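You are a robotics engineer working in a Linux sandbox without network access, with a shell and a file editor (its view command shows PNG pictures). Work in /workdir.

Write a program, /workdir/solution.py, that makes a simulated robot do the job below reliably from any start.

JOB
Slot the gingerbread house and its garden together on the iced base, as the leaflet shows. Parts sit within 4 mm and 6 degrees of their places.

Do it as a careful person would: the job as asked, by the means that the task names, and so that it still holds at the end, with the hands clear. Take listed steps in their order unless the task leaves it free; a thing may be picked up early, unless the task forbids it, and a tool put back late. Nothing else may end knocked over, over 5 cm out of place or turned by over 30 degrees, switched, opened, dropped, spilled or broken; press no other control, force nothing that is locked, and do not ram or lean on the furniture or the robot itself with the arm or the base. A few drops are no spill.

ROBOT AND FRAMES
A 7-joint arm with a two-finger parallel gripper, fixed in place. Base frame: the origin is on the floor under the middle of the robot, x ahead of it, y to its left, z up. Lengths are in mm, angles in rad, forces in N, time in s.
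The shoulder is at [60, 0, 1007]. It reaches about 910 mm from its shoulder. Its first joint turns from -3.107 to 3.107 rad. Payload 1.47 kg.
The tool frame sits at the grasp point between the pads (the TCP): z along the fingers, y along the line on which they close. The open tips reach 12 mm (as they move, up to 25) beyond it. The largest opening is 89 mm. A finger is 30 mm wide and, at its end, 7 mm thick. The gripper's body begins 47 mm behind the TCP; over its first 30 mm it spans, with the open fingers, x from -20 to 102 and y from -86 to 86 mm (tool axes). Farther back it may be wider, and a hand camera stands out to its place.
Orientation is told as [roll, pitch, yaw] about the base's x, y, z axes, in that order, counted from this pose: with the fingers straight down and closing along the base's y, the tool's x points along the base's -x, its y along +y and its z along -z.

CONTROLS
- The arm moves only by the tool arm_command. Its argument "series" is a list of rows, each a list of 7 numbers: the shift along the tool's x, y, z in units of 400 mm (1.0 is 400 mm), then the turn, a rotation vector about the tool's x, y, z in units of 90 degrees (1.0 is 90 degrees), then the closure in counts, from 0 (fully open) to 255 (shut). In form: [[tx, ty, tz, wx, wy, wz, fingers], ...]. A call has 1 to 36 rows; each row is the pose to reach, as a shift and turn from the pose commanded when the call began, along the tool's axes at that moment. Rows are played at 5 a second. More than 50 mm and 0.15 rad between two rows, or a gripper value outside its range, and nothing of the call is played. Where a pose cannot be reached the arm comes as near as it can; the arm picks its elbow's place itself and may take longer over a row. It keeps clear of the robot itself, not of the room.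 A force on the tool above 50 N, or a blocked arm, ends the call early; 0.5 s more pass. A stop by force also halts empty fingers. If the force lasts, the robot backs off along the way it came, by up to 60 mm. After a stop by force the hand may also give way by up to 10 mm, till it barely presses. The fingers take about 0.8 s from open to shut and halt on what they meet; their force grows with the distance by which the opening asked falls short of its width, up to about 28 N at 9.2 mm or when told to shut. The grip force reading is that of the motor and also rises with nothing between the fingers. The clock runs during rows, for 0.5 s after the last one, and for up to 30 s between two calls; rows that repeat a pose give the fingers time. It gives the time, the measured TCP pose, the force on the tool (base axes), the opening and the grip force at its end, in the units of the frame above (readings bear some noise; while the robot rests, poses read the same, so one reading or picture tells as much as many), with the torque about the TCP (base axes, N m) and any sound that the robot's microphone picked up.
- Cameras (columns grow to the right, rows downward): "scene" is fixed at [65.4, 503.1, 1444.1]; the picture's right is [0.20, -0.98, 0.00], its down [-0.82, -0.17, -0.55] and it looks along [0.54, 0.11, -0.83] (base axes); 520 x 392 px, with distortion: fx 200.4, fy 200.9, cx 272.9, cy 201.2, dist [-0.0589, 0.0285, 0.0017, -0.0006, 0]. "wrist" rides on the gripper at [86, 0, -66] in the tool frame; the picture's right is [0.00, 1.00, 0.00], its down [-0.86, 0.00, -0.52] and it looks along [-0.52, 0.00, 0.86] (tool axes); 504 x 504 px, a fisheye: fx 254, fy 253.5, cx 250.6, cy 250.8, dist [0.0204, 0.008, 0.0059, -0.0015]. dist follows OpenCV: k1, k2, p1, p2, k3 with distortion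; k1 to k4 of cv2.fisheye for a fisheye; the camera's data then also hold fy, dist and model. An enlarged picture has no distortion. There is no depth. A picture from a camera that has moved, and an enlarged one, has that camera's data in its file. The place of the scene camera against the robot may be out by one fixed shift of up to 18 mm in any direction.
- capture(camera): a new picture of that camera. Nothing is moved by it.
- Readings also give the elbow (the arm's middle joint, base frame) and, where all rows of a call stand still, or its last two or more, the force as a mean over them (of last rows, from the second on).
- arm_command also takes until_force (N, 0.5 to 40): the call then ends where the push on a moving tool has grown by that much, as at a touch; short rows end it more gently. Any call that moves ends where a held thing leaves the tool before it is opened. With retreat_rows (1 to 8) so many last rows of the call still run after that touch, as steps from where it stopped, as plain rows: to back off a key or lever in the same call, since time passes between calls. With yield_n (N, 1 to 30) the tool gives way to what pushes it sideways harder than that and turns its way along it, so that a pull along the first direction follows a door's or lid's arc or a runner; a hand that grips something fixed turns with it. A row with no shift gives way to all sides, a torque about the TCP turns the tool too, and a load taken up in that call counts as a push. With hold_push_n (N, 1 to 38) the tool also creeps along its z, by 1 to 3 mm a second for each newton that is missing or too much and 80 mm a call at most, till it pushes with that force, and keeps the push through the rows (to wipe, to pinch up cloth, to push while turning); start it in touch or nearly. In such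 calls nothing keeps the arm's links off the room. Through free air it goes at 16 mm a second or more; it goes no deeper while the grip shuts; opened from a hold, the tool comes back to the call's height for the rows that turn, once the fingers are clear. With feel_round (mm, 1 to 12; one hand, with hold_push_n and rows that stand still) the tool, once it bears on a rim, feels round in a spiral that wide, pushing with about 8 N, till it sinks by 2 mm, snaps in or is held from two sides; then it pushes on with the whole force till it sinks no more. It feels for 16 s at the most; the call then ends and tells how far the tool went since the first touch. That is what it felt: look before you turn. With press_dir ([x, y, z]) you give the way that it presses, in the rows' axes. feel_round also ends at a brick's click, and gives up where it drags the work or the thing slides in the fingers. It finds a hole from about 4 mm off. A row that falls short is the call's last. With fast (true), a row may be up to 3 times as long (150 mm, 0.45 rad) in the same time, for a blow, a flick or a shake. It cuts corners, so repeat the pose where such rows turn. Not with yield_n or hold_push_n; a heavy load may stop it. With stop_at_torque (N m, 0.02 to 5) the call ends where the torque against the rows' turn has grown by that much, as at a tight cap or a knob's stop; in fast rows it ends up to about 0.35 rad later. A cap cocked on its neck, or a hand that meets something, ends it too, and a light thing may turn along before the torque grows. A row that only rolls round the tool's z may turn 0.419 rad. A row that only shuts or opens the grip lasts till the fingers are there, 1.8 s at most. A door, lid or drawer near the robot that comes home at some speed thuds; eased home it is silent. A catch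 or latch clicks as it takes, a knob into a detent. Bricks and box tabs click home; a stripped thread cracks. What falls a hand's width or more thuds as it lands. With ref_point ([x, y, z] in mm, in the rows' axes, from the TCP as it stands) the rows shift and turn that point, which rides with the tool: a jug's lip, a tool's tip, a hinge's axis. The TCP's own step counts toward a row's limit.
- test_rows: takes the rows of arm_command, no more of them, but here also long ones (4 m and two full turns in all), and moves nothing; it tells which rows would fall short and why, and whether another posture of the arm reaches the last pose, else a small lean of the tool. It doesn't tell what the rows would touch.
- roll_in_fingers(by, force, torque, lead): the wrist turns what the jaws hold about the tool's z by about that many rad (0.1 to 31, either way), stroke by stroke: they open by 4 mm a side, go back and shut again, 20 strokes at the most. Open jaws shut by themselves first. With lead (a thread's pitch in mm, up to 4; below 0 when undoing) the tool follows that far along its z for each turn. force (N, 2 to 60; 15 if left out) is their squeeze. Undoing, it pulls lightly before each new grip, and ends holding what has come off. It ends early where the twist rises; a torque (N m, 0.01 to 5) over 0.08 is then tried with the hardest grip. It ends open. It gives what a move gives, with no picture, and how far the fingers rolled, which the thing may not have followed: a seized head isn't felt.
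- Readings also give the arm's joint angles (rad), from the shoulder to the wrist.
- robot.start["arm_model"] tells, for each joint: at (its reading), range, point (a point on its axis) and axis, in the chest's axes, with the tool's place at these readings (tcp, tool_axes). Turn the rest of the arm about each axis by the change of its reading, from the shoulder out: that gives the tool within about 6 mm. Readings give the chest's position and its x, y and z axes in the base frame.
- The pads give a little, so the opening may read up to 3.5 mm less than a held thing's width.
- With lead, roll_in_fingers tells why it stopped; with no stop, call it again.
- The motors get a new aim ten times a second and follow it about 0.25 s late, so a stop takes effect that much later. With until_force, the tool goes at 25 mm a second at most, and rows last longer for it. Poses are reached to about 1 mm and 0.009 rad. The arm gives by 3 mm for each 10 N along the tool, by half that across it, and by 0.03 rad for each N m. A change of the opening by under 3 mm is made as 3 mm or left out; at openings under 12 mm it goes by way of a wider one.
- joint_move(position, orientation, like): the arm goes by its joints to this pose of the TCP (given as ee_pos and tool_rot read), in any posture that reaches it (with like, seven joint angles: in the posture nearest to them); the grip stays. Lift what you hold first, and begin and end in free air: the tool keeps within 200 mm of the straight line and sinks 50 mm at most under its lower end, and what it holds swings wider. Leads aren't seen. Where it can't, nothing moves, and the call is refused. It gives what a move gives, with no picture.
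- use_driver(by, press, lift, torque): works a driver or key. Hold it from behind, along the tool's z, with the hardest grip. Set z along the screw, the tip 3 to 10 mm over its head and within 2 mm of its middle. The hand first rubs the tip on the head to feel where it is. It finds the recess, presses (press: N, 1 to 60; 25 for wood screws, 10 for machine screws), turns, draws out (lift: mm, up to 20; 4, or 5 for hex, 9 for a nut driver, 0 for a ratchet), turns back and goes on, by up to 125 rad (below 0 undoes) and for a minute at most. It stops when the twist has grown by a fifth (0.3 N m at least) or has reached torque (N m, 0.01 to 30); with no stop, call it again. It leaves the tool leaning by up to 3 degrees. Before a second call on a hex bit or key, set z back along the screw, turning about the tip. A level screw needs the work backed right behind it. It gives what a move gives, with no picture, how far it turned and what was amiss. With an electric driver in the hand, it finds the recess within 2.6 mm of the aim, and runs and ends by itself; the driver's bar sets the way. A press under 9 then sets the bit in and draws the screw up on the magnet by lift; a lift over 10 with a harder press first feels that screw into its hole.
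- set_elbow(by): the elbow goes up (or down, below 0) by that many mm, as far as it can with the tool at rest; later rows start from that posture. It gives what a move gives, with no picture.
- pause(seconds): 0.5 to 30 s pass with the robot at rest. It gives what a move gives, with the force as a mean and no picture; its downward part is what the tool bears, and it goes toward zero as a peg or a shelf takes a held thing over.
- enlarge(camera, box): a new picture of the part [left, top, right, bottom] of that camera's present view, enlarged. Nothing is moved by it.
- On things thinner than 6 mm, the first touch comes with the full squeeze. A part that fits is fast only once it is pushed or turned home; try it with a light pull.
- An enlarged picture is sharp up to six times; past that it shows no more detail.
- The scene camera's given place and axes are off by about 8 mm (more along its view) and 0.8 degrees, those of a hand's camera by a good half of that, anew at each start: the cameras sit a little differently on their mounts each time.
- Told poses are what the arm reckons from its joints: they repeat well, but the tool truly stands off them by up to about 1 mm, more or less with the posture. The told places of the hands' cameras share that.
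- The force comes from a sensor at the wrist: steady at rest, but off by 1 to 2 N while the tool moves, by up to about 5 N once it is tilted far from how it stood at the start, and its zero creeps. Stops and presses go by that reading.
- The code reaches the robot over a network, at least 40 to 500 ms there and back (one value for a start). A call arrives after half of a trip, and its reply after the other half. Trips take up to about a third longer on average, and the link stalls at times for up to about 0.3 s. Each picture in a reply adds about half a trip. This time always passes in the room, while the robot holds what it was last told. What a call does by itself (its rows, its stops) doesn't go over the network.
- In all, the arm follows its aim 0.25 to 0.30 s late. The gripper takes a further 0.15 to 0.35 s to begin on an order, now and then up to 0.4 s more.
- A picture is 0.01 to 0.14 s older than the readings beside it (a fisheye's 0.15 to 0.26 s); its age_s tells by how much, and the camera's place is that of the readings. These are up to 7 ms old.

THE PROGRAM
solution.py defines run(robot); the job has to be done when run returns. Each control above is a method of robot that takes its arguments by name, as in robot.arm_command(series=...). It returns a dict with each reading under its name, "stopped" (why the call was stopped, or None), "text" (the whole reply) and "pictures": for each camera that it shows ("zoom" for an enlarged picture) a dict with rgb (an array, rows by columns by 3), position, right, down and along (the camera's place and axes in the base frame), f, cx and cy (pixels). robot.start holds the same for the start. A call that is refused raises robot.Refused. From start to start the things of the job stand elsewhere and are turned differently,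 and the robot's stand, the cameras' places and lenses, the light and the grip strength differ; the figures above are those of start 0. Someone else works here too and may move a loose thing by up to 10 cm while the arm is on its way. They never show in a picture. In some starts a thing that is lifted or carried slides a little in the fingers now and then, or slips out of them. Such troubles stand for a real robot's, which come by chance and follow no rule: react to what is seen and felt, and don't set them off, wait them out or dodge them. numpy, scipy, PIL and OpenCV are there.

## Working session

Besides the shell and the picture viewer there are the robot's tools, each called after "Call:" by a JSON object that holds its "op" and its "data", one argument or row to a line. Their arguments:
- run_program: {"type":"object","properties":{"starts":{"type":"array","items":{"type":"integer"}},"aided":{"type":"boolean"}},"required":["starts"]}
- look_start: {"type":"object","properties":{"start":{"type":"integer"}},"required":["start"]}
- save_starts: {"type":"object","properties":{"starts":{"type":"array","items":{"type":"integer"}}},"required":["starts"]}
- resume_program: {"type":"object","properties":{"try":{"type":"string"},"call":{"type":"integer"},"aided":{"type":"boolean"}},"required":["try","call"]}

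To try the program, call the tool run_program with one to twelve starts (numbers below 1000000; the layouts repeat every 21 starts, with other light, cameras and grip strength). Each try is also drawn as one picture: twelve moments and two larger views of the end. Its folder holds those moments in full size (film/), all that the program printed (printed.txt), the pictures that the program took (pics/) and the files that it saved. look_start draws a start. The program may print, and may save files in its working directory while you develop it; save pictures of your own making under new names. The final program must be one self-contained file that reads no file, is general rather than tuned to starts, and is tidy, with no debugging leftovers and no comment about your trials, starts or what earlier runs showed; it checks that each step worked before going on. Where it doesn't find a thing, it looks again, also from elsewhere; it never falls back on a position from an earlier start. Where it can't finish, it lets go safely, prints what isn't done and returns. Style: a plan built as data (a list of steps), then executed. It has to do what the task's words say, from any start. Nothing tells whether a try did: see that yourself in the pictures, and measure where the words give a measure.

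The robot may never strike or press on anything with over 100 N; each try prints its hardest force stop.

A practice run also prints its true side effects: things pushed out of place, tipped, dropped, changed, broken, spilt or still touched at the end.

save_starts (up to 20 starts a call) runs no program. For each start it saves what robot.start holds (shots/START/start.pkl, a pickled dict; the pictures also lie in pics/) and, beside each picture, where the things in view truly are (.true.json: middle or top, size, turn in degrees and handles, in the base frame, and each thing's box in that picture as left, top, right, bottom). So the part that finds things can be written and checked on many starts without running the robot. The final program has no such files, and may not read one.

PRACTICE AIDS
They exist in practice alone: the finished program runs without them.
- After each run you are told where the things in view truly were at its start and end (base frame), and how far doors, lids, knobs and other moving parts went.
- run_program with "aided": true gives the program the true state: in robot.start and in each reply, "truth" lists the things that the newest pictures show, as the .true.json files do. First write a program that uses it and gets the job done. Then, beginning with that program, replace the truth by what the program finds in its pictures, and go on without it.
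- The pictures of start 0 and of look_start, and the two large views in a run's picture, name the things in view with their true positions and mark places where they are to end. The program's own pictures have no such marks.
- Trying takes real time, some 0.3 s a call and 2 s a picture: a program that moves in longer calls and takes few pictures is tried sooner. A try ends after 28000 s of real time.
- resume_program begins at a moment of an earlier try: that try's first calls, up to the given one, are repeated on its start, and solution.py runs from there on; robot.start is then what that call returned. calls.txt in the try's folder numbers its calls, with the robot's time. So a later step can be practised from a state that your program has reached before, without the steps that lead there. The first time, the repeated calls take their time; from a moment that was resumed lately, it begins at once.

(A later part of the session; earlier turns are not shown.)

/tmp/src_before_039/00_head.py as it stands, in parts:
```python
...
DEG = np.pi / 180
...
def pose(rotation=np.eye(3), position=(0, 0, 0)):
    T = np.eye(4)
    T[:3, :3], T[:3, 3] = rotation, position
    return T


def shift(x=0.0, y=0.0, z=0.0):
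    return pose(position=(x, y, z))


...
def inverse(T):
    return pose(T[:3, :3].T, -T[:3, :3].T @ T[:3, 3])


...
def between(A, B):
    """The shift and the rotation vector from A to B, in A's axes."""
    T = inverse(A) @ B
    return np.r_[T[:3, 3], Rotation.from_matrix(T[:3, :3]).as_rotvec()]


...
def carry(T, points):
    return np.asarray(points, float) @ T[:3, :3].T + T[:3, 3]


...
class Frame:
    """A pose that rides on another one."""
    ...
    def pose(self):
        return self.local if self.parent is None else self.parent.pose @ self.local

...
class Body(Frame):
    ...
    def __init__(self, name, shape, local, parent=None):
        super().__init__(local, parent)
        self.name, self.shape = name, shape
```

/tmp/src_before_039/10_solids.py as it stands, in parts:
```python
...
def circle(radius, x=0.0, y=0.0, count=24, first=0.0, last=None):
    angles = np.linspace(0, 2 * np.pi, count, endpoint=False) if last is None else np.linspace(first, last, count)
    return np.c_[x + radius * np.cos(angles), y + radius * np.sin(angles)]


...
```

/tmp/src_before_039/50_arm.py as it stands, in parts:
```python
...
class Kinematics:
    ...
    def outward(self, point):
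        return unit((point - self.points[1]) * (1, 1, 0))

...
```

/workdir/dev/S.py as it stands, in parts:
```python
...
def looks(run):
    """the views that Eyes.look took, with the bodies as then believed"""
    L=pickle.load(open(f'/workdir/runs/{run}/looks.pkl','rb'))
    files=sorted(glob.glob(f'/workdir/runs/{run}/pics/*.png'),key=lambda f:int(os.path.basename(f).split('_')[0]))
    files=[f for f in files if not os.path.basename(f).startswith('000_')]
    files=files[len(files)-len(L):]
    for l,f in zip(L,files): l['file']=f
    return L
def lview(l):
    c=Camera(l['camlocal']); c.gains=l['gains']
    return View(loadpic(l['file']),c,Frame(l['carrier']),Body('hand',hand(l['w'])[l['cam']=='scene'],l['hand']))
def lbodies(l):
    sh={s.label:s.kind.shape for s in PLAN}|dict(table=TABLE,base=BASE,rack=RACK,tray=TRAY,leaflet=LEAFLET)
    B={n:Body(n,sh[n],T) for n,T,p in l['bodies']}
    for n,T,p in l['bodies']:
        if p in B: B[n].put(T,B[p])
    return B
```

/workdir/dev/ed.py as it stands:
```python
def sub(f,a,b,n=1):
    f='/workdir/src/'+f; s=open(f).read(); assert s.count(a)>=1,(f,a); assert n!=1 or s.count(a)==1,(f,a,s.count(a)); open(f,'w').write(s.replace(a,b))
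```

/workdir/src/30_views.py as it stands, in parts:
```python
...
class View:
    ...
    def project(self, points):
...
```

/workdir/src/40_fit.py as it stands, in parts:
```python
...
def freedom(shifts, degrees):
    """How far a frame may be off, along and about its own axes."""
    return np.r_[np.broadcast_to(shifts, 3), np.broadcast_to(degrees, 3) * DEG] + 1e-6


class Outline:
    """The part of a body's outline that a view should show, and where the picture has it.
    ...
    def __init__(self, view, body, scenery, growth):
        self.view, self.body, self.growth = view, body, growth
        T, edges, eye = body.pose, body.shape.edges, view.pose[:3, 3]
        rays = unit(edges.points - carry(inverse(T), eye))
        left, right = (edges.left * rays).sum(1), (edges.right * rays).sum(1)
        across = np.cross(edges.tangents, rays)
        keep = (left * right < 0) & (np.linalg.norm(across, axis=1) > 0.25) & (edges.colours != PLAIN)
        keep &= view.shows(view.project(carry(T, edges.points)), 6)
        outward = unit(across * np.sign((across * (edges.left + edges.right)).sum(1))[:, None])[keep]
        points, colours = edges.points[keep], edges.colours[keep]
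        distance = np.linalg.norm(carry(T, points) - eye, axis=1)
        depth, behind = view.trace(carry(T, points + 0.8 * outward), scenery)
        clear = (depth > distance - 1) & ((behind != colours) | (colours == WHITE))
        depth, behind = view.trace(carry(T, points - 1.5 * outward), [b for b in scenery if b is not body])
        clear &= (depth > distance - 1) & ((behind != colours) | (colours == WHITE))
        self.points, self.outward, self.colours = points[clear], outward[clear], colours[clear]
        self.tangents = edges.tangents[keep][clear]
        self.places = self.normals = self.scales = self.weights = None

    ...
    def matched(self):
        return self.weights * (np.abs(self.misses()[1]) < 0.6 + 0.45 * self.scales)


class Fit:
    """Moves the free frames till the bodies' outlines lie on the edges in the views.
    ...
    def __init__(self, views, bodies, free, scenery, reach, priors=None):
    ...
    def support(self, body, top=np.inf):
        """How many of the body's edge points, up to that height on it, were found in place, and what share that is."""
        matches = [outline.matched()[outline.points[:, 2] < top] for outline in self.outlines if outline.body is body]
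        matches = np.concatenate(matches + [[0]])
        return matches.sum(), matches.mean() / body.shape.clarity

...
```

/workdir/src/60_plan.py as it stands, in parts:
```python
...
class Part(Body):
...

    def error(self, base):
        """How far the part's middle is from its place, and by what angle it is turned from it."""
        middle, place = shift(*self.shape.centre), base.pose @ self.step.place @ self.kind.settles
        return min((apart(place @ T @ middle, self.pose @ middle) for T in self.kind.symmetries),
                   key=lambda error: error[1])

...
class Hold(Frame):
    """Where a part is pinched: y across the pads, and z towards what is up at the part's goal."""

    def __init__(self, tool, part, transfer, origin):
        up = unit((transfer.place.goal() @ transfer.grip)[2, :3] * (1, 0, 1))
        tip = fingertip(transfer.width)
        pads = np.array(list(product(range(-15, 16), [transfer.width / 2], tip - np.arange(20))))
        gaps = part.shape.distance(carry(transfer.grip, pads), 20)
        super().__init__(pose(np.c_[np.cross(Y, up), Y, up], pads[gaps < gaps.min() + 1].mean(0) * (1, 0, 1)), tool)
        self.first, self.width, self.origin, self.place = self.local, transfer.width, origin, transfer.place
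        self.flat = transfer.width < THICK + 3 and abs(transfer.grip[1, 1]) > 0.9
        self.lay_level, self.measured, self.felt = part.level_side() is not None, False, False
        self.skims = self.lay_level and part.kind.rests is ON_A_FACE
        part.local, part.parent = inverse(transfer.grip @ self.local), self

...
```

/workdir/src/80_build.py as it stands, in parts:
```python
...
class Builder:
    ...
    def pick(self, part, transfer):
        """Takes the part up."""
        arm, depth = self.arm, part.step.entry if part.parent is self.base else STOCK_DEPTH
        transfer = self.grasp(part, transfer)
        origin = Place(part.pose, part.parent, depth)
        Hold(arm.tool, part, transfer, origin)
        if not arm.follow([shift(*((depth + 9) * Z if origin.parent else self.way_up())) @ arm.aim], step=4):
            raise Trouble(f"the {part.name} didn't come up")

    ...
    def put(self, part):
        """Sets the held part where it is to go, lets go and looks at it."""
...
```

```bash
cd /workdir && cat dev/hooks.py dev/drops.py dev/b39.py dev/log.sh dev/sec.sh; ls dev runs
```

```text
# ---- development hooks ----
import pickle, traceback, time as _time
np.set_printoptions(precision=2, suppress=True, linewidth=200)
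DEV = dict(n=0, t=0.0, truth={}, log=open('dev.log', 'w'))
def LOG(*a):
    print('%6.1f' % DEV['t'], *a, file=DEV['log'], flush=True)
def dg(s): return np.r_[s[:3], s[3:] / DEG]
def _draw(view, outlines):
    im = np.ascontiguousarray(view.picture['rgb'][..., ::-1]).copy()
    for o in outlines:
        if o.view is not view: continue
        u = view.project(carry(o.body.pose, o.points)); m = o.matched()
        for p, g in zip(u, m):
            cv2.circle(im, tuple(np.clip(np.round(p * 4), -9999, 9999).astype(int).tolist()), 4, (255, 255, 0) if g > .3 else (255, 0, 255), -1, cv2.LINE_AA, 2)
    return cv2.resize(im, (504, 504 * im.shape[0] // im.shape[1]))
_fit = Fit.__init__
def _fit2(self, views, bodies, free, scenery, reach, priors=None):
    before = {f: f.local for f in free}; t0 = _time.process_time()
    DEV['n'] += 1
    _fit(self, views, bodies, free, scenery, reach, priors)
    ims = [_draw(v, self.outlines) for v in views[:4]]; h = max(i.shape[0] for i in ims)
    cv2.imwrite('fit%03d.jpg' % DEV['n'], np.hstack([np.pad(i, ((0, h - i.shape[0]), (0, 0), (0, 0))) for i in ims]), [1, 88])
    sup = ' '.join('%s %d/%.2f' % (b.name.replace(' ', '_'), *self.support(b)) for b in bodies if self.support(b)[0] > 0 or b in free or b.parent in free and type(b.parent) is Hold)
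    LOG('  fit%03d' % DEV['n'], '%.1fs' % (_time.process_time() - t0), sup[:230])
    for f in list(free)[:3]:
        LOG('       ', getattr(f, 'name', type(f).__name__), dg(between(before[f], f.local)), ('IH %s sd %s' % (dg(between(f.first, f.local)), dg(self.spread(f)))) if type(f) is Hold else '')
Fit.__init__ = _fit2
_vote = vote
def vote(views, pattern, *a, **k):
    s, T = _vote(views, pattern, *a, **k); LOG('  vote', len(views), len(pattern), '%.2f' % s, T[:2, 3], '%.0f' % (bearing(T[:, 0]) / DEG)); return s, T
_take = Arm.take
def _take2(self, reply, aim=None):
    DEV['t'] = reply['t']; DEV['reply'] = reply; _take(self, reply, aim)
    if self.stopped: LOG('  STOP', str(self.stopped)[:70], reply['ft_force'], 'w', self.opening)
    elif aim is not None and apart(aim, self.pose)[0] > 3: LOG('  SHORT', dg(between(aim, self.pose)), self.joints, reply['text'][-150:].replace('\n', ' '))
Arm.take = _take2
_choose = choose_transfer
def choose_transfer(k, part, *a):
    t0 = _time.process_time(); tr = _choose(k, part, *a)
    LOG('  grip', None if tr is None else (tr.grip[:3, 3].round(), tr.grip[:3, 0].round(1), 'lean %.0f %.0f cost %.1f' % (lean_of(part.pose @ tr.grip) / DEG, lean_of(tr.place.goal() @ tr.grip) / DEG, tr.cost), 'w', tr.width, 'to', carry(inverse(DEV['B'].base.pose), tr.place.position).round()), '%.1fs' % (_time.process_time() - t0)); return tr
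def _wrap(cls, name, after=None):
    f = getattr(cls, name)
    def g(self, *a, **k):
        r = f(self, *a, **k); after(self, a, k, r); return r
    setattr(cls, name, g)
def _held(arm):
    B = DEV['B']
    for p in B.scene.parts:
        if p.rides_on(arm.tool):
            return min((dg(between(B.base.pose @ p.step.place @ y, p.pose)) for y in p.kind.symmetries), key=lambda s: abs(s[3:]).max())
_wrap(Arm, 'follow', lambda s, a, k, r: k.get('until_force') and LOG('  guarded', r, _held(s), DEV['reply']['ft_force']))
_wrap(Arm, 'settle', lambda s, a, k, r: LOG('  settle', _held(s)))
_wrap(Arm, 'fingers', lambda s, a, k, r: s.grip_force > 1 and s.opening > 3 and LOG('  closed', s.opening, 'F', DEV['reply']['grip_force'], 'joints', s.joints))
_wrap(Scene, 'measure_held', lambda s, a, k, r: LOG('  held', _held(s.mover.arm), 'IH', dg(between(a[0].parent.first, a[0].parent.local)).round(1), 'w', s.mover.arm.opening, _truth(a[0])))
_wrap(Scene, 'examine', lambda s, a, k, r: LOG('  examined', r, min((dg(between(s.base.pose @ a[0].step.place @ y, a[0].pose)) for y in a[0].kind.symmetries), key=lambda s: abs(s[3:]).max()).round(1), _truth(a[0])))
_wrap(Scene, 'oddities', lambda s, a, k, r: LOG('  oddities', np.round(r[:6]).tolist()))
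_wrap(Scene, 'recognise', lambda s, a, k, r: LOG('  RECOGNISE', r, a[1].round(), a[0].middle.round(1), a[0].pose[2, :3], _truth(a[0])))
_wrap(Builder, 'way_up', lambda s, a, k, r: LOG('  way_up', r))
_wrap(Scene, 'find_nose', lambda s, a, k, r: LOG('  nose', r, a[0].position, a[0].pose[:3, 2], '%.1f' % (bearing(a[0].pose[:, 0]) / DEG)))
_wrap(Builder, 'drag', lambda s, a, k, r: LOG('  dragged, off goal', dg(between(a[1], a[0].pose))))
_wrap(Insertion, 'probe', lambda s, a, k, r: LOG('  PROBE', a[0], 'at', dg(s.error()), 'F', r[0], 'end %.1f' % s.far_end(*r)))
_route = Mover.route
def _route2(self, goal):
    t0 = _time.process_time(); r = _route(self, goal)
    if len(r) > 1: LOG('  route', (r[0][:3, 3] - self.arm.pose[:3, 3]).round(), (r[-2][:3, 3] - goal[:3, 3]).round(), '%.1fs' % (_time.process_time() - t0))
    return r
Mover.route = _route2
_adv = Builder.advance
def _adv2(self, part):
    if DEV.get('cur') is not part:
        LOG('MOVE', part.name); DEV['cur'] = part
    if not part.rides_on(self.arm.tool): _dump(self)
    _adv(self, part)
    if self.sits(part): LOG('DONE', part.name, min((dg(between(self.base.pose @ part.step.place @ y, part.pose)) for y in part.kind.symmetries), key=lambda s: abs(s[3:]).max()), 'rounds', part.rounds)
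Builder.advance = _adv2
_wrap(Insertion, 'sound', lambda s, a, k, r: LOG('  SOUNDED', r, 'IH', dg(between(s.hold.first, s.hold.local)).round(1)))
_wrap(Insertion, 'feel_down', lambda s, a, k, r: a[2][1] == 5 and LOG('  felt', r, '%.1f' % s.level()))
_wrap(Mover, 'untangle', lambda s, a, k, r: LOG('  UNTANGLED', s.arm.joints))
_wrap(Scene, 'misfits', lambda s, a, k, r: LOG('  misfits', a[0].name, [p.name for p in r]))
_wrap(Builder, 'inspect', lambda s, a, k, r: LOG('  inspected', a[0].name, s.sits(a[0])))
_wrap(Planner, 'slide', lambda s, a, k, r: LOG('  SLIDE plan', r and (dg(between(a[0].pose, r.place.pose)).round(), 'lean %.0f' % (lean_of(a[0].pose @ r.grip) / DEG))))
_wrap(Builder, 'slide', lambda s, a, k, r: LOG('  SLID, off goal', dg(between(a[1].place.pose, a[0].pose)).round(1)))
_wrap(Arm, 'send', lambda s, a, k, r: k.get('hold_push_n') and LOG('  pushed', r, len(a[0]), s.pose[:3, 3], s.wrench[0]))
_trouble = Trouble.__init__
def _trouble2(self, *a):
    LOG('TROUBLE', *a); _trouble(self, *a)
Trouble.__init__ = _trouble2
_init = Builder.__init__
def _init2(self, robot): DEV['B'] = self; _init(self, robot)
Builder.__init__ = _init2
_run = run
def run(robot):
    try: _run(robot)
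    except Exception as e:
        LOG(traceback.format_exc()); print('EXC', repr(e))
_elbow = Arm.raise_elbow
def _elbow2(self):
    q, t = self.joints, DEV['t']; _elbow(self); LOG('  elbow', q, self.joints, '%.1fs' % (DEV['t'] - t))
Arm.raise_elbow = _elbow2
_wrap(Arm, 'jump', lambda s, a, k, r: LOG('  jump', r, s.joints))
def pack(v): return dict(pic=v.picture, cam='wrist' if v.camera is DEV['B'].scene.eyes.cameras['wrist'] else 'scene', carrier=v.carrier.local, hand=v.hand.local, w=round(DEV['B'].arm.opening))
DEV['looks'] = []
def _look_after(s, a, k, v):
    B = DEV['B']
    DEV['looks'].append(dict(cam=a[0], carrier=v.carrier.local, hand=v.hand.local, w=round(s.arm.opening), t=DEV['t'], fit=DEV['n'] + 1, camlocal=v.camera.local, gains=v.camera.gains,
                             bodies=[(b.name, b.pose, getattr(b.parent, 'name', None if b.parent is None else 'held')) for b in B.scene.bodies]))
    pickle.dump(DEV['looks'], open('looks.pkl', 'wb'))
_wrap(Eyes, 'look', _look_after)

def _truth(p):
    """the true middle in the part's believed frame, and true yaw and tilt"""
    c = carry(p.pose, p.shape.centre); key = p.name.split()[-1]
    ts = [x for x in DEV['truth'] if key in x['name'] and np.linalg.norm(np.array(x['centre']) - c) < 30]
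    if not ts: return ''
    x = min(ts, key=lambda x: np.linalg.norm(np.array(x['centre']) - c))
    return 'TRUE %s yaw %.1f tilt %s' % (carry(inverse(p.pose), x['centre']).round(1) - p.shape.centre.round(1), (x['yaw'] - bearing(p.pose[:, 0]) / DEG + 90) % 180 - 90, x['tilt'])
class _Spy:
    def __init__(s, r): s.r = r
    def note(s, x): DEV['truth'] = x.get('truth', []) + [t for t in DEV['truth'] if DEV.get('tt') == DEV['t']]; DEV['tt'] = DEV['t']; return x
    def capture(s, **k): return s.note(s.r.capture(**k))
    def enlarge(s, **k): return s.note(s.r.enlarge(**k))
_wrap(Eyes, '__init__', lambda s, a, k, r: setattr(s, 'robot', _Spy(s.robot)))
_wrap(Scene, 'measure', lambda s, a, k, r: LOG('  measured', r, _truth(a[0])))

# ---- resuming ----
DEV['calls'] = 0; DEV['states'] = []
class _Robot:
    def __init__(s, r):
        s._r, s.start, s.Refused = r, dict(r.start), r.Refused
        if 'STATE' in globals():
            s.start.update(STATE['start']); DEV['calls'] = STATE['call']
            s.start['pictures'] = {k: s.capture(camera=k)['pictures'][k] for k in ('scene', 'wrist')}
    def __getattr__(s, name):
        f = getattr(s._r, name)
        def g(**k):
            DEV['calls'] += 1; r = f(**k)
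            if 'sound' in r['text'].lower() or 'hear' in r['text'].lower(): LOG('  SOUND', [l for l in r['text'].split('\n') if 'sound' in l.lower() or 'hear' in l.lower()])
            return r
        return g
_run2 = run
def run(robot): _run2(_Robot(robot))
def _dump(B):
    s = B.arm.robot.start
    DEV['states'].append(dict(t=DEV['t'], call=DEV['calls'], start={k: s[k] for k in ('arm_model', 'chest axes', 'chest position')},
        cams={k: (c.local, c.gains) for k, c in B.scene.eyes.cameras.items()},
        bodies=[(b.name, b.pose, getattr(b.parent, 'name', None)) for b in B.scene.bodies]))
    pickle.dump(DEV['states'], open('states.pkl', 'wb'))
def _restore(self):
    sc = self.scene; named = {b.name: b for b in sc.parts + list(sc.boards.values()) + [sc.table, sc.leaflet]}
    for k, (T, g) in STATE['cams'].items(): sc.eyes.cameras[k].local, sc.eyes.cameras[k].gains = T, g
    for n, T, p in STATE['bodies']: named[n].put(T)
    for n, T, p in STATE['bodies']:
        named[n].put(T, named.get(p)); sc.know(named[n])
if 'STATE' in globals(): Builder.prepare = _restore

def _work_on(self):
    """as work_off, but goes on after a step has failed"""
    P = self.scene.parts; failed = DEV.setdefault('failed', [])
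    needs = {3: (0, 1), 4: (0, 1), 6: (0, 1, 3, 4), 7: (0, 1, 3, 4), 8: (0, 1, 3, 4, 6, 7), 11: (9,), 12: (10,)}
    while undone := [p for k, p in enumerate(P) if not self.sits(p) and k not in failed and k in DEV.get('only', range(17)) and not set(needs.get(k, ())) & set(failed)]:
        part = max(undone, key=lambda part: part.rides_on(self.arm.tool)); part.rounds += 1
        if part.rounds > self.ROUNDS:
            LOG('FAILED', part.name); print('FAILED', part.name); failed.append(P.index(part))
            if part.rides_on(self.arm.tool): self.withdraw()
        else: self.advance(part)
    LOG('INSPECT')
Builder.work_off = _work_on
Builder.ROUNDS = 10
_insp = Builder.inspect
Builder.inspect = lambda s, p: p in s.scene.bodies and (p.parent or s.sits(p)) and _insp(s, p)

class _TimeUp(BaseException): pass
DEV['limit'] = 2300
_take3 = Arm.take
def _take4(self, reply, aim=None):
    _take3(self, reply, aim)
    if DEV['t'] > DEV['limit'] + (STATE['t'] if 'STATE' in globals() and 't' in STATE else 0): raise _TimeUp()
Arm.take = _take4
_run3 = run
def run(robot):
    try: _run3(robot)
    except _TimeUp: LOG('TIME UP'); print('TIME UP')

# ---- bench: lets each part go once on its way ----
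DEV.update(limit=6500, dropped=set(), drop_steps=range(17), drop_span=(2.5, 6.5), seed=0)
_pick = Builder.pick
def _pick2(self, part, transfer):
    k = self.scene.parts.index(part)
    DEV['arm_drop'] = k if k in DEV['drop_steps'] and k not in DEV['dropped'] else None
    _pick(self, part, transfer)
Builder.pick = _pick2
_hold = Hold.__init__
def _hold2(self, *a):
    _hold(self, *a); k = DEV.get('arm_drop')
    if k is not None:
        rng = np.random.default_rng([k, DEV['seed'], int(abs(DEV['B'].arm.robot.start['chest position'][2] * 10 + DEV['B'].base.position[0] // 5))])
        DEV['drop_at'] = DEV['t'] + rng.uniform(*DEV['drop_span']); DEV['dropped'].add(k); DEV['arm_drop'] = None
Hold.__init__ = _hold2
_getattr = _Robot.__getattr__
def _getattr2(s, name):
    g = _getattr(s, name)
    if name != 'arm_command': return g
    def h(**k):
        rows, arm = k['series'], DEV['B'].arm
        if DEV.get('drop_at') is None: return g(**k)
        j = max(int((DEV['drop_at'] - DEV['t']) / 0.2) - 2, 0)
        if j >= len(rows): return g(**k)
        DEV['drop_at'] = None
        if arm.grip_force < 1 or k.get('until_force'): return g(**k)
        g(series=rows[:j] + [r[:6] + [Arm.counts(arm.opening + 14)] for r in (rows + rows[-1:] * 5)[j:j + 5]])
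        r = dict(g(series=[[0] * 6 + [arm.closure]] * 2)); r['stopped'] = 'INJECTED drop, left the tool'
        return r
    return h
_Robot.__getattr__ = _getattr2

_init3 = Builder.__init__
def _init4(self, robot):
    _init3(self, robot); n = which(robot)
    DEV['drop_steps'] = [[3, 13], [4, 14], [3, 14], [4, 13], [3, 11], [4, 13], [3, 14], [4, 12], [3, 13], [4, 14], [3, 13]][n]
    LOG('LAYOUT', n, DEV['drop_steps'])
Builder.__init__ = _init4
DEV.update(limit=2300, drop_span=(2.6, 4.0), seed=2)
#!/bin/bash
# log.sh run [pattern] [width]
grep -v '^ *[0-9.]* \{8\}' /workdir/runs/$1/dev.log | grep -v 'grip None' | grep -E "${2:-MOVE|DONE|TROUBLE|STOP|SHORT|Error|examined|nose|dragged|line }" | cut -c1-${3:-150} | head -${4:-120}
#!/bin/bash
# sec.sh run "part regex" pattern width max : the log of the steps that match
awk -v p="$2" '/ MOVE /{on=($0 ~ p)} /INSPECT/{on=("INSPECT" ~ p)} on' /workdir/runs/$1/dev.log | grep -v '^ *[0-9.]* \{8\}' | grep -v 'grip None' | grep -E "${3:-.}" | sed -E 's/np.float64//; s/np\.//g; s/array//g; s/ +/ /g; s/stopped in row//; s/the force on the tool changed by as much as was ask/force/' | cut -c1-${4:-150} | head -${5:-80}
dev:
S.py
_state.py
b38.py
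b39.py
ba0.py
bias.py
chain.py
drops.py
ed.py
fits.py
hooks.py
kin.py
lay.py
lib0.py
log.sh
mkresume.py
pics.py
probes.py
rec.py
sec.sh
t1.py
t10.py
t11.py
t12.py
t13.py
t14.py
t15.py
t16.py
t17.py
t18.py
t19.py
t2.py
t20.py
t21.py
t22.py
t23.py
t24.py
t25.py
t3.py
t30.py
t31.py
t32.py
t33.py
t34.py
t4.py
t40.py
t42.py
t43.py
t44.py
t45.py
t46.py
t47.py
t48.py
t49.py
t5.py
t50.py
t51.py
t52.py
t6.py
t7.py
t8.py
t9.py
true_canes.pkl
util.py
which.py
x1.py
x10.py
x11.py
x12.py
x13.py
x14.py
x15.py
x16.py
x2.py
x20.py
x21.py
x3.py
x4.py
x41.py
x5.py
x6.py
x7.py
x8.py
x9.py
xh.py

runs:
002_start0
003_start0
004_start0
005_start0
006_start0
007_start0
008_start0
009_start1
010_start7
011_start0
011_start1
012_start0
012_start7
013_start1
013_start10
013_start2
013_start3
013_start4
013_start5
013_start6
013_start8
014_start0
014_start2
014_start3
014_start4
014_start5
014_start8
015_start2
015_start4
015_start5
015_start8
016_start0
016_start2
016_start4
016_start5
017_start2
018_start2
019_start2
020_start0
020_start4
020_start5
020_start8
021_start0
022_start4
023_start4
024_start0
025_start0
025_start8
026_start4
026_start8
027_start8
028_start8
029_start8
030_start8
031_start8
032_start0
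032_start1
032_start2
032_start3
032_start4
032_start5
032_start6
032_start7
033_start0
033_start1
033_start3
033_start5
033_start6
033_start7
034_start0
034_start1
034_start5
034_start7
035_start0
035_start1
035_start3
035_start4
036_start4
036_start6
037_start1
037_start3
037_start5
037_start7
038_start21
038_start22
038_start23
038_start24
038_start25
038_start26
038_start27
038_start28
038_start29
039_start42
039_start44
039_start45
039_start46
039_start48
039_start49
039_start50
039_start52
```

```bash
cd /workdir && cat dev/t52.py; cat dev/bias.py | head -70
```

```text
exec(open('/workdir/dev/rec.py').read().split("def rec_case")[0])
from scipy.optimize import least_squares
ims=[]; EXTRA=()
G=np.array([(x,y,6.3) for x in np.arange(-50,50,.7) for y in np.arange(-66,66,.7)])
for run,t0,t in (('039_start44',1091.3,1108.7),('039_start44',1091.3,1113.0),('039_start48',581.1,593.3),('039_start52',1005.4,1021.9),('039_start46',843.9,860.8))+EXTRA:
    L=[x for x in looks(run) if x['cam']=='wrist']
    l0=[x for x in L if x['t']<=t0+0.05][-1]; l=[x for x in L if x['t']<=t+0.05][-1]
    v0,v=lview(l0),lview(l); B0=lbodies(l0); p0=B0['left roof panel']
    Fit([v0],[p0],{p0:ROOFS.play},list(B0.values()),3)
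    A=p0.pose; T0=lbodies(l)['left roof panel'].pose
    P=G[(abs(G[:,0])<42)&(abs(G[:,1])<59)&(abs(G[:,0])>14)]
    def vis(v,T): u=v.project(carry(T,P)); return v.shows(u,4)&(v.sample(u[:,None],v.cover([v.hand],2))[:,0]==0)
    P=P[vis(v0,A)&vis(v,T0)]; x=np.zeros(8)
    for s in (4,2.5,1.5,.8):
        g=lambda v,k:cv2.GaussianBlur(v.pixels[...,2].copy(),None,s*k)
        ref=v0.sample(v0.project(carry(A,P))[:,None],g(v0,1))[:,0]; ref=(ref-ref.mean())/ref.std(); im=g(v,1.2)
        def f(x):
            from scipy.ndimage import map_coordinates
            u=v.project(carry(T0@twist(x[:6]*freedom(1,1)),P*(1+x[6]/100,1+x[7]/100,1))); a=map_coordinates(im,u[:,::-1].T,order=1); return np.r_[(a-a.mean())/a.std()-ref,50*x[2]]
        r=least_squares(f,x,diff_step=None,x_scale=1); x=r.x
    print(run,t,x,'res %.2f'%np.std(r.fun),'w',l['w'])
    ims.append(np.vstack([ortho(v0,A@shift(z=6),-55,55,-70,70,3),ortho(v,T0@twist(x[:6]*freedom(1,1))@shift(z=6),-55,55,-70,70,3)]))
cv2.imwrite('v/a.png',np.hstack(ims[1:]))
import re,glob,sys,numpy as np
from collections import defaultdict
np.set_printoptions(precision=2,suppress=True,linewidth=200)
def vec(s): return [np.array(list(map(float,x.replace(',',' ').split()))) for x in re.findall(r'\[([-0-9.e+, ]*)\]',s)]
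D=defaultdict(list)
for f in sorted(glob.glob('/workdir/runs/0[3-9][0-9]_start*/dev.log')):
    run=f.split('/')[-2]
    if int(run[:3])<int(sys.argv[1]): continue
    name=None;fresh=False
    for l in open(f):
        if ' MOVE ' in l: name=l.split('MOVE ')[1].strip(); fresh=True; m=g=None; hs=[]
        if not fresh: continue
        if ' grip (' in l: g=vec(l)
        if ' measured ' in l and 'TRUE' in l: m=vec(l.split('TRUE')[1])[0]
        if ' held ' in l and 'TRUE' in l and m is not None: hs.append((vec(l.split('TRUE')[1])[0],vec(l.split('IH')[1])[0]))
        if 'PROBE' in l or 'TROUBLE' in l:
            fresh=False
            if 'PROBE' in l and hs and g: D[name.split(' ',1)[1] if name.split()[0] in('left','right','back','front') else name].append((run,np.sign(g[1][0]),m,hs[0][0],hs[-1][0],hs[-1][1]))
for k,v in D.items():
    s=np.array([[x[1],x[1],1] for x in v]); A=[np.array([x[i] for x in v])*s for i in (2,3,4)]
    print('%-16s n %d'%(k,len(v)),*['| %s sd %s'%(np.median(a,0),(1.48*np.median(abs(a-np.median(a,0)),0)).round(1)) for a in A],'IH',np.median([x[5][:3] for x in v],0))
for x in D[sys.argv[2]]: print(*x)
```

```bash
cd /workdir && sed -n 1,40p dev/rec.py | cut -c1-260; cat dev/ed.py; grep -h ' closed ' runs/039_start4[48]/dev.log | cut -c1-40 | awk '{printf "%s/%s ", $3, $5}'; df -h /workdir | tail -1
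```

```text
exec(open('/workdir/dev/lay.py').read())
def rec_scene(l):
    B=lbodies(l); sc=Scene.__new__(Scene); sc.table=B['table']; sc.boards={k:B[k] for k in ('base','rack','tray')}; sc.base=B['base']
    sc.parts=[Part(s,B[s.label].pose if s.label in B else np.eye(4)) for s in PLAN]
    sc.bodies=[b for b in B.values() if b.name not in [s.label for s in PLAN]]+[p for p in sc.parts if p.name in B]
    return sc
def rec_case(run,t,k,point,n=3):
    L=[l for l in looks(run) if l['t']<=t+0.05][-n:]; sc=rec_scene(L[-1]); p=sc.parts[k]; sc.forget(p)
    return sc,p,np.array(point,float),[lview(l) for l in L]
def sheet_img(views,p,extra=()):
    ims=[]
    for v in views:
        im=np.ascontiguousarray(v.picture['rgb'][...,::-1]).copy(); c=v.project(p.middle[None])[0]
        for T,col in [(p.pose,(255,255,0))]+[(T,(255,0,255)) for T in extra]:
            for u in v.project(carry(T,p.shape.points[::2])): cv2.circle(im,tuple(np.clip(u,-999,999).astype(int).tolist()),0,col,-1)
        x,y=np.clip(c-100,0,np.array(im.shape[1::-1])-200).astype(int); ims.append(cv2.resize(im[y:y+200,x:x+200],(260,260)))
    return np.hstack(ims+[ims[0]*0]*(4-len(ims)))
CASES=[('038_start23',1477.9,13,(560,272,788),4),('038_start23',1506.7,13,(554,346,763),4),('038_start23',1582.0,13,(546,352,768),3),('038_start23',1602.5,13,(552,345,768),4),
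 ('038_start26',1485.3,13,(405,-97,768),3),('038_start26',1506.0,13,(394,-88,788),4),('038_start26',1594.8,13,(397,-85,768),3),('038_start25',1576.5,15,(495,290,768),3),
 ('035_start0',1078.5,13,(550,194,768),3),('036_start4',2603.5,13,(474,-154,768),3),('036_start6',5819.2,13,(434,-63,768),3)]
if __name__=='__main__':
    out=[]
    for i in map(int,sys.argv[1:]):
        sc,p,point,views=rec_case(*CASES[i]); t0=time.time(); r=sc.recognise(p,point,views); print(i,r,p.middle.round(),p.pose[:3,2],'%.0fs'%(time.time()-t0)); out.append(sheet_img(views,p))
    cv2.imwrite('v/a.png',np.vstack(out[:4]))
def sub(f,a,b,n=1):
    f='/workdir/src/'+f; s=open(f).read(); assert s.count(a)>=1,(f,a); assert n!=1 or s.count(a)==1,(f,a,s.count(a)); open(f,'w').write(s.replace(a,b))
5.2/27.0 5.2/26.2 4.8/26.5 6.0/26.8 4.8/26.4 13.2/16.9 12.8/15.4 4.4/26.0 4.8/26.4 29.6/27.7 22.0/27.2 22.8/27.3 17.2/9.0 17.2/10.7 17.2/9.3 17.2/10.2 17.2/10.9 5.6/13.5 5.2/25.9 6.0/27.1 5.2/26.2 13.2/12.3 5.2/26.2 5.2/26.7 23.9/28.1 17.2/7.5 17.2/7.5 29.5/9.2 5.2/27.7 5.2/26.9 5.2/26.0 4.8/26.4 8.0/28.0 8.0/27.9 8.0/27.6 8.0/27.6 5.6/27.3 5.2/26.9 /dev/vda        252G  6.3G   75G   8% /
```

```bash
cd /workdir && cat dev/lay.py | cut -c1-240 | head -30; cat > dev/t53.py <<'E'
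exec(open('/workdir/dev/rec.py').read().split("def rec_case")[0])
from collections import defaultdict
_oi=Outline.__init__
SQ=dict(a=0)
def _oi2(s,view,body,*a):
    _oi(s,view,body,*a)
    if getattr(body,'sq',None) is not None:
        T=inverse(body.sq[0].pose)@body.pose; p=carry(T,s.points); p[:,1]*=body.sq[1]; s.points=carry(inverse(T),p)
Outline.__init__=_oi2
R=defaultdict(list)
for run in sys.argv[2:]:
    seen=set()
    for l in looks(run):
        held=[b for b in l['bodies'] if b[2]=='held']
        if not held or l['cam']!='wrist' or sys.argv[1] not in held[0][0]: continue
        name=held[0][0]
        if name in seen: continue
        seen.add(name)
        v=lview(l); out=[]
        for sc in (1,.985,.97,.955,.94) if l['w']>9 else (1,.9,.8,.7):
            B=lbodies(l); p=B[name]; H=Frame(l['hand']@shift(z=15)); p.put(p.pose,H); p.sq=(H,sc)
            f=Fit([v],[p],{H:freedom((1.5,.4,.3),.7 if l['w']>9 else (.15,.2,.15))},list(B.values()),4)
            d=between(f.before[H],H.local)
            out.append('%.2f g%.2f %s'%(f.support(p)[1],f.outlines[0].growth if f.outlines else 9,np.r_[d[:3],d[3:]/DEG].round(1) if sc in(1,.955,.8) else ''))
        print(run[-2:],name[:14],l['w'],' | '.join(out))
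E
python3 dev/t53.py roof 039_start{42,44,46,48,49,50,52}; python3 dev/t53.py chimney 039_start{44,46,48,49,50,52}; python3 dev/t53.py wall 039_start{44,46,48}
```

```text
exec(open('/workdir/dev/S.py').read())
def layout(i):
    st=pickle.load(open(f'/workdir/shots/{i}/start.pkl','rb'))
    t=json.load(open(f'/workdir/shots/{i}/pics/000_scene.true.json'))['things']
    g=lambda n:[x for x in t if x['name']==n]
    b=g('iced house base')[0]; base=Body('base',BASE,spot(*b['centre'][:2],761,b['yaw']*DEG))
    G=g('gingerbread gable'); rack=Body('rack',RACK,spot(*np.mean([x['centre'][:2] for x in G],0),760,G[0]['yaw']*DEG))
    G=g('gingerbread roof panel'); tray=Body('tray',TRAY,spot(*np.mean([x['centre'][:2] for x in G],0),760,G[0]['yaw']*DEG))
    return st,dict(base=base,rack=rack,tray=tray,table=Body('table',TABLE,shift(z=740)))

class FakeMover: pass
def fake_scene(i):
    st,B=layout(i); sc=Scene.__new__(Scene); sc.mover=FakeMover(); sc.mover.kinematics=Kinematics(st)
    sc.table=B['table']; sc.base=B['base']; sc.boards={k:B[k] for k in ('base','rack','tray')}
    sc.parts=[Part(s,s.stock,B[s.board]) if s.board else Part(s,B['tray'].pose@spot(170,-100,-20,1)) for s in PLAN]
    sc.bodies=list(B.values())+sc.parts
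    return sc
def show(sc,p,tr):
    if tr is None: return 'NONE r=%.0f'%np.hypot(*(p.middle[:2]-[60,0]))
    to=carry(inverse(sc.base.pose),tr.place.position).round()
    return '%s w%.0f x%s lean %.0f %.0f cost %.1f r=%.0f to %s %s'%(tr.grip[:3,3].round(),tr.width,tr.grip[:3,0].round(1),lean_of(p.pose@tr.grip)/DEG,lean_of(tr.place.goal()@tr.grip)/DEG,tr.cost,np.hypot(*(p.middle[:2]-[60,0])),to,'' if tr.
44 left roof pane 17 0.53 g-0.24 [ 0.3  0.9  0.1 -1.5 -0.7 -0.1] | 0.66 g-0.45  | 0.88 g-0.34  | 0.93 g-0.10 [ 0.1 -0.1  0.1  0.2 -0.2  0.3] | 0.91 g0.16 
46 left roof pane 17 0.41 g-0.37 [ 0.7  0.1  0.7 -0.  -1.  -0.1] | 0.70 g-0.48  | 0.83 g-0.43  | 0.89 g-0.19 [ 0.5 -0.4  0.2  0.4 -0.1 -0.1] | 0.91 g0.17 
46 right roof pan 17 0.44 g-0.41 [ 0.4 -0.7  0.6  1.2 -1.4  0.2] | 0.64 g-0.41  | 0.74 g-0.30  | 0.82 g-0.07 [-0.1 -0.4  0.   0.3  0.1  0.1] | 0.82 g0.24 
48 left roof pane 17 0.65 g-0.48 [-0.1 -0.   0.8  0.1 -0.9  0.4] | 0.90 g-0.34  | 0.95 g-0.09  | 0.94 g0.23 [-0.3  0.4 -0.5 -0.4  0.4 -0.2] | 0.88 g0.37 
48 right roof pan 17 0.84 g-0.70 [ 0.1  0.1  1.1 -0.4 -0.3 -0.1] | 0.85 g-0.45  | 0.93 g-0.17  | 0.94 g0.13 [-0.4  0.3 -0.2 -0.2 -0.2 -0.2] | 0.86 g0.40 
49 left roof pane 17 0.54 g-0.12 [-0.4 -0.7  0.2  1.1 -0.4  0.2] | 0.55 g-0.23  | 0.88 g-0.49  | 0.94 g-0.19 [-0.3  0.4  0.3 -0.6 -0.4  0.1] | 0.94 g0.08 
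49 right roof pan 17 0.47 g-0.10 [ 0.5 -0.5  0.   0.8 -0.3  0.1] | 0.60 g-0.23  | 0.80 g-0.30  | 0.87 g-0.10 [ 0.4  0.5  0.  -0.7 -0.1 -0. ] | 0.84 g0.22 
50 left roof pane 17 0.57 g-0.56 [-0.   0.1  0.8 -0.4 -0.9 -0.4] | 0.72 g-0.43  | 0.96 g-0.26  | 0.97 g0.00 [-0.4 -0.1 -0.1  0.   0.8 -0. ] | 0.85 g0.36 
50 right roof pan 17 0.89 g-0.38 [ 0.  -0.2  0.7  0.2 -0.1  0.1] | 0.89 g-0.20  | 0.92 g0.03  | 0.91 g0.24 [-0.4 -0.2 -0.4  0.2 -0.1  0.1] | 0.87 g0.40 
52 left roof pane 17 0.56 g-0.26 [-0.2 -0.7  0.2  1.4 -0.1  0.3] | 0.67 g-0.46  | 0.85 g-0.35  | 0.85 g-0.12 [-0.3  0.2  0.2 -0.2  0.3  0.1] | 0.84 g0.18 
52 right roof pan 17 0.49 g-0.16 [-0.  -1.   0.3  1.8  0.5 -0.3] | 0.51 g-0.24  | 0.84 g-0.50  | 0.86 g-0.32 [-0.2  0.2  0.7 -0.2  0.2 -0.2] | 0.80 g-0.01 
46 chimney 30 0.97 g0.12 [ 0.8  0.  -0.   0.2 -0.5 -0.2] | 0.97 g0.12  | 0.97 g0.12  | 0.97 g0.12 [ 0.8  0.  -0.   0.2 -0.5 -0.2] | 0.97 g0.12 
48 chimney 30 0.45 g0.04 [ 0.8 -0.2  0.   0.  -0.3 -0.1] | 0.46 g0.05  | 0.49 g0.04  | 0.49 g0.07 [ 0.8  0.2  0.  -0.  -0.3  0.1] | 0.49 g0.07 
49 chimney 30 0.95 g0.17 [ 0.8  0.  -0.1  0.  -0.7 -0. ] | 0.96 g0.17  | 0.97 g0.17  | 0.97 g0.17 [ 0.8 -0.  -0.1  0.1 -0.7 -0. ] | 0.97 g0.17 
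50 chimney 30 0.97 g0.14 [-0.4 -0.  -0.1  0.1 -0.5 -0.1] | 0.97 g0.14  | 0.97 g0.14  | 0.97 g0.14 [-0.4 -0.  -0.1  0.1 -0.5 -0.1] | 0.97 g0.14 
52 chimney 30 0.97 g0.14 [-0.   0.  -0.1 -0.2 -0.5  0.1] | 0.97 g0.14  | 0.97 g0.14  | 0.97 g0.14 [-0.   0.  -0.1 -0.2 -0.5  0.1] | 0.97 g0.14 
44 left side wall 5 0.94 g-0.37 [-0.5 -0.3 -0.   0.1 -0.  -0.1] | 0.93 g-0.14  | 0.92 g0.12 [-0.6 -0.3 -0.   0.  -0.  -0. ] | 0.91 g0.38 
44 right side wal 5 0.94 g-0.43 [-0.9 -0.3 -0.1  0.  -0.  -0. ] | 0.94 g-0.17  | 0.93 g0.09 [-0.2 -0.3 -0.   0.  -0.  -0. ] | 0.89 g0.36 
46 left side wall 5 0.90 g-0.25 [ 0.1 -0.8  0.  -0.1  0.  -0.1] | 0.94 g-0.03  | 0.88 g0.20 [-0.3 -0.9 -0.  -0.1 -0.  -0.1] | 0.85 g0.40 
46 right side wal 5 0.90 g-0.32 [-0.  -1.  -0.  -0.  -0.  -0.1] | 0.93 g-0.05  | 0.91 g0.23 [-0.5 -1.   0.  -0.   0.  -0.1] | 0.88 g0.40 
48 left side wall 6 0.97 g-0.10 [-0.1  0.3 -0.  -0.   0.  -0. ] | 0.98 g0.11  | 0.98 g0.36 [-0.5  0.2 -0.  -0.   0.   0. ] | 0.50 g0.10 
48 right side wal 5 0.96 g-0.24 [ 0.2  0.4 -0.   0.  -0.  -0. ] | 0.97 g-0.02  | 0.95 g0.19 [-0.2  0.2  0.   0.   0.   0. ] | 0.94 g0.39 
```

```bash
cd /workdir && python3 - <<'E'
import sys; sys.path.insert(0,'/workdir/dev')
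from ed import sub
sub('00_head.py','''        self.name, self.shape = name, shape
''','''        self.name, self.shape = name, shape

    def as_seen(self, points):
        """Where points of the shape are on the thing itself."""
        return points
''')
sub('40_fit.py','self.points, self.outward, self.colours = points[clear], outward[clear], colours[clear]','self.points, self.outward, self.colours = body.as_seen(points[clear]), outward[clear], colours[clear]')
sub('60_plan.py','''    def error(self, base):''','''    def as_seen(self, points):
        """The fingers squash what they hold."""
        if not isinstance(self.parent, Hold):
            return points
        return carry(inverse(self.local), carry(self.local, points) * (1, self.parent.squash, 1))

    def error(self, base):''')
sub('60_plan.py','def __init__(self, tool, part, transfer, origin):','def __init__(self, arm, part, transfer, origin):')
sub('60_plan.py','''        super().__init__(pose(np.c_[np.cross(Y, up), Y, up], pads[gaps < gaps.min() + 1].mean(0) * (1, 0, 1)), tool)
''','''        super().__init__(pose(np.c_[np.cross(Y, up), Y, up], pads[gaps < gaps.min() + 1].mean(0) * (1, 0, 1)), arm.tool)
        self.squash = 1 - np.clip(transfer.width - arm.opening, 0, 1.2) / transfer.width
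''')
sub('80_build.py','Hold(arm.tool, part, transfer, origin)','Hold(arm, part, transfer, origin)')
E
./build.sh; cat dev/S.py | cut -c1-200 | head -40
cat > dev/t54.py <<'E'
exec(open('/workdir/dev/rec.py').read().split("def rec_case")[0])
ims=[]
for run in sys.argv[2:]:
    for l in looks(run):
        held=[b for b in l['bodies'] if b[2]=='held']
        if not held or l['cam']!='wrist' or sys.argv[1] not in held[0][0]: continue
        v=lview(l); B=lbodies(l); p=B[held[0][0]]; H=Frame(l['hand']@shift(z=15)); p.put(p.pose,H)
        f=Fit([v],[p],{H:freedom((1.5,.4,.3),(.15,.2,.15))},list(B.values()),4)
        im=v.picture['rgb'][...,::-1]; u=v.project(carry(p.pose,p.shape.points)); c=(u.min(0)+u.max(0))/2; s=np.ptp(u,axis=0).max()*.6
        k=400/(2*s); M=np.array([[k,0,200-k*c[0]],[0,k,200-k*c[1]]]); a=cv2.warpAffine(np.ascontiguousarray(im),M,(400,400),flags=cv2.INTER_CUBIC)
        b=a.copy()
        for o in f.outlines:
            for q,g in zip(v.project(carry(p.pose,o.points)),o.matched()): cv2.circle(b,tuple((M@np.r_[q,1]).round().astype(int).tolist()),1,(255,255,0) if g>.3 else (255,0,255),-1)
        ims.append(np.vstack([a[:,100:300],b[:,100:300]])); break
cv2.imwrite('v/a.png',np.hstack(ims))
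E
python3 dev/t54.py door 039_start{42,44,45,46,48,49}
```

```text
"""offline helpers on top of the sources"""
import glob,sys,os,json,pickle,time
for _f in sorted(glob.glob('/workdir/src/[0-9]*.py')): exec(compile(open(_f).read(),_f,'exec'),globals())
sys.path.insert(0,'/workdir')
from mont import mont
np.set_printoptions(precision=2,suppress=True,linewidth=200)
def loadpic(f):
    d=json.load(open(f[:-4]+'.json'))
    for k in ('position','right','down','along','dist'):
        if k in d: d[k]=np.array(d[k],float)
    d['rgb']=cv2.imread(f)[...,::-1].copy(); d['file']=f; return d
def loadrun(r,kind=''):
    return [loadpic(f) for f in sorted(glob.glob(f'/workdir/runs/{r}/pics/*{kind}.png'),key=lambda f:int(os.path.basename(f).split('_')[0]))]
MOUNT0=pose(Rotation.from_matrix(np.array([[0,1,0],[-0.8557,0,-0.5175],[-0.5175,0,0.8557]]).T).as_matrix(),[86.15,0.1,-66.4])
def wview(pic,cam,w=89):
    tool=Frame(told_pose(pic)@inverse(MOUNT0)); return View(pic,cam,tool,Body('hand',hand(int(round(w)))[0],np.eye(4),tool))
def draw(view,outlines,s=1.0):
    im=cv2.resize(np.ascontiguousarray(view.picture['rgb'][...,::-1]),None,fx=s,fy=s,interpolation=cv2.INTER_CUBIC)
    for o in outlines:
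        if o.view is not view: continue
        u=view.project(carry(o.body.pose,o.points)); m=o.matched() if o.places is not None else np.zeros(len(u))
        for k,(p,g) in enumerate(zip(u,m)):
            cv2.circle(im,tuple(np.round(((p+.5)*s-.5)*4).astype(int).tolist()),4,(255,255,0) if g>.3 else (255,0,255),-1,cv2.LINE_AA,2)
    return im
def ortho(view,T,x0,x1,y0,y1,s):
    xs=np.arange(x0,x1,1/s)+.5/s; ys=np.arange(y1,y0,-1/s)-.5/s
    A,B=np.meshgrid(xs,ys); u=view.project(carry(T,np.stack([A,B,0*A],-1))).astype(np.float32)
    return cv2.remap(np.ascontiguousarray(view.picture['rgb'][...,::-1]),u[...,0],u[...,1],cv2.INTER_CUBIC)
def grid(im,x0,x1,y0,y1,s,step=10,lab=20):
    ov=im.copy()
    for x in range(int(np.ceil(x0/step))*step,int(x1)+1,step):
        u=int(round((x-x0)*s-.5)); cv2.line(ov,(u,0),(u,im.shape[0]),(255,255,0),1)
    for y in range(int(np.ceil(y0/step))*step,int(y1)+1,step):
        v=int(round((y1-y)*s-.5)); cv2.line(ov,(0,v),(im.shape[1],v),(255,255,0),1)
    im=cv2.addWeighted(ov,0.3,im,0.7,0)
    for x in range(int(np.ceil(x0/lab))*lab,int(x1)+1,lab): cv2.putText(im,str(x),(int((x-x0)*s)+1,12),0,0.4,(0,255,255),1)
    for y in range(int(np.ceil(y0/lab))*lab,int(y1)+1,lab): cv2.putText(im,str(y),(1,int((y1-y)*s)-2),0,0.4,(0,255,255),1)
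    return im
def looks(run):
    """the views that Eyes.look took, with the bodies as then believed"""
```

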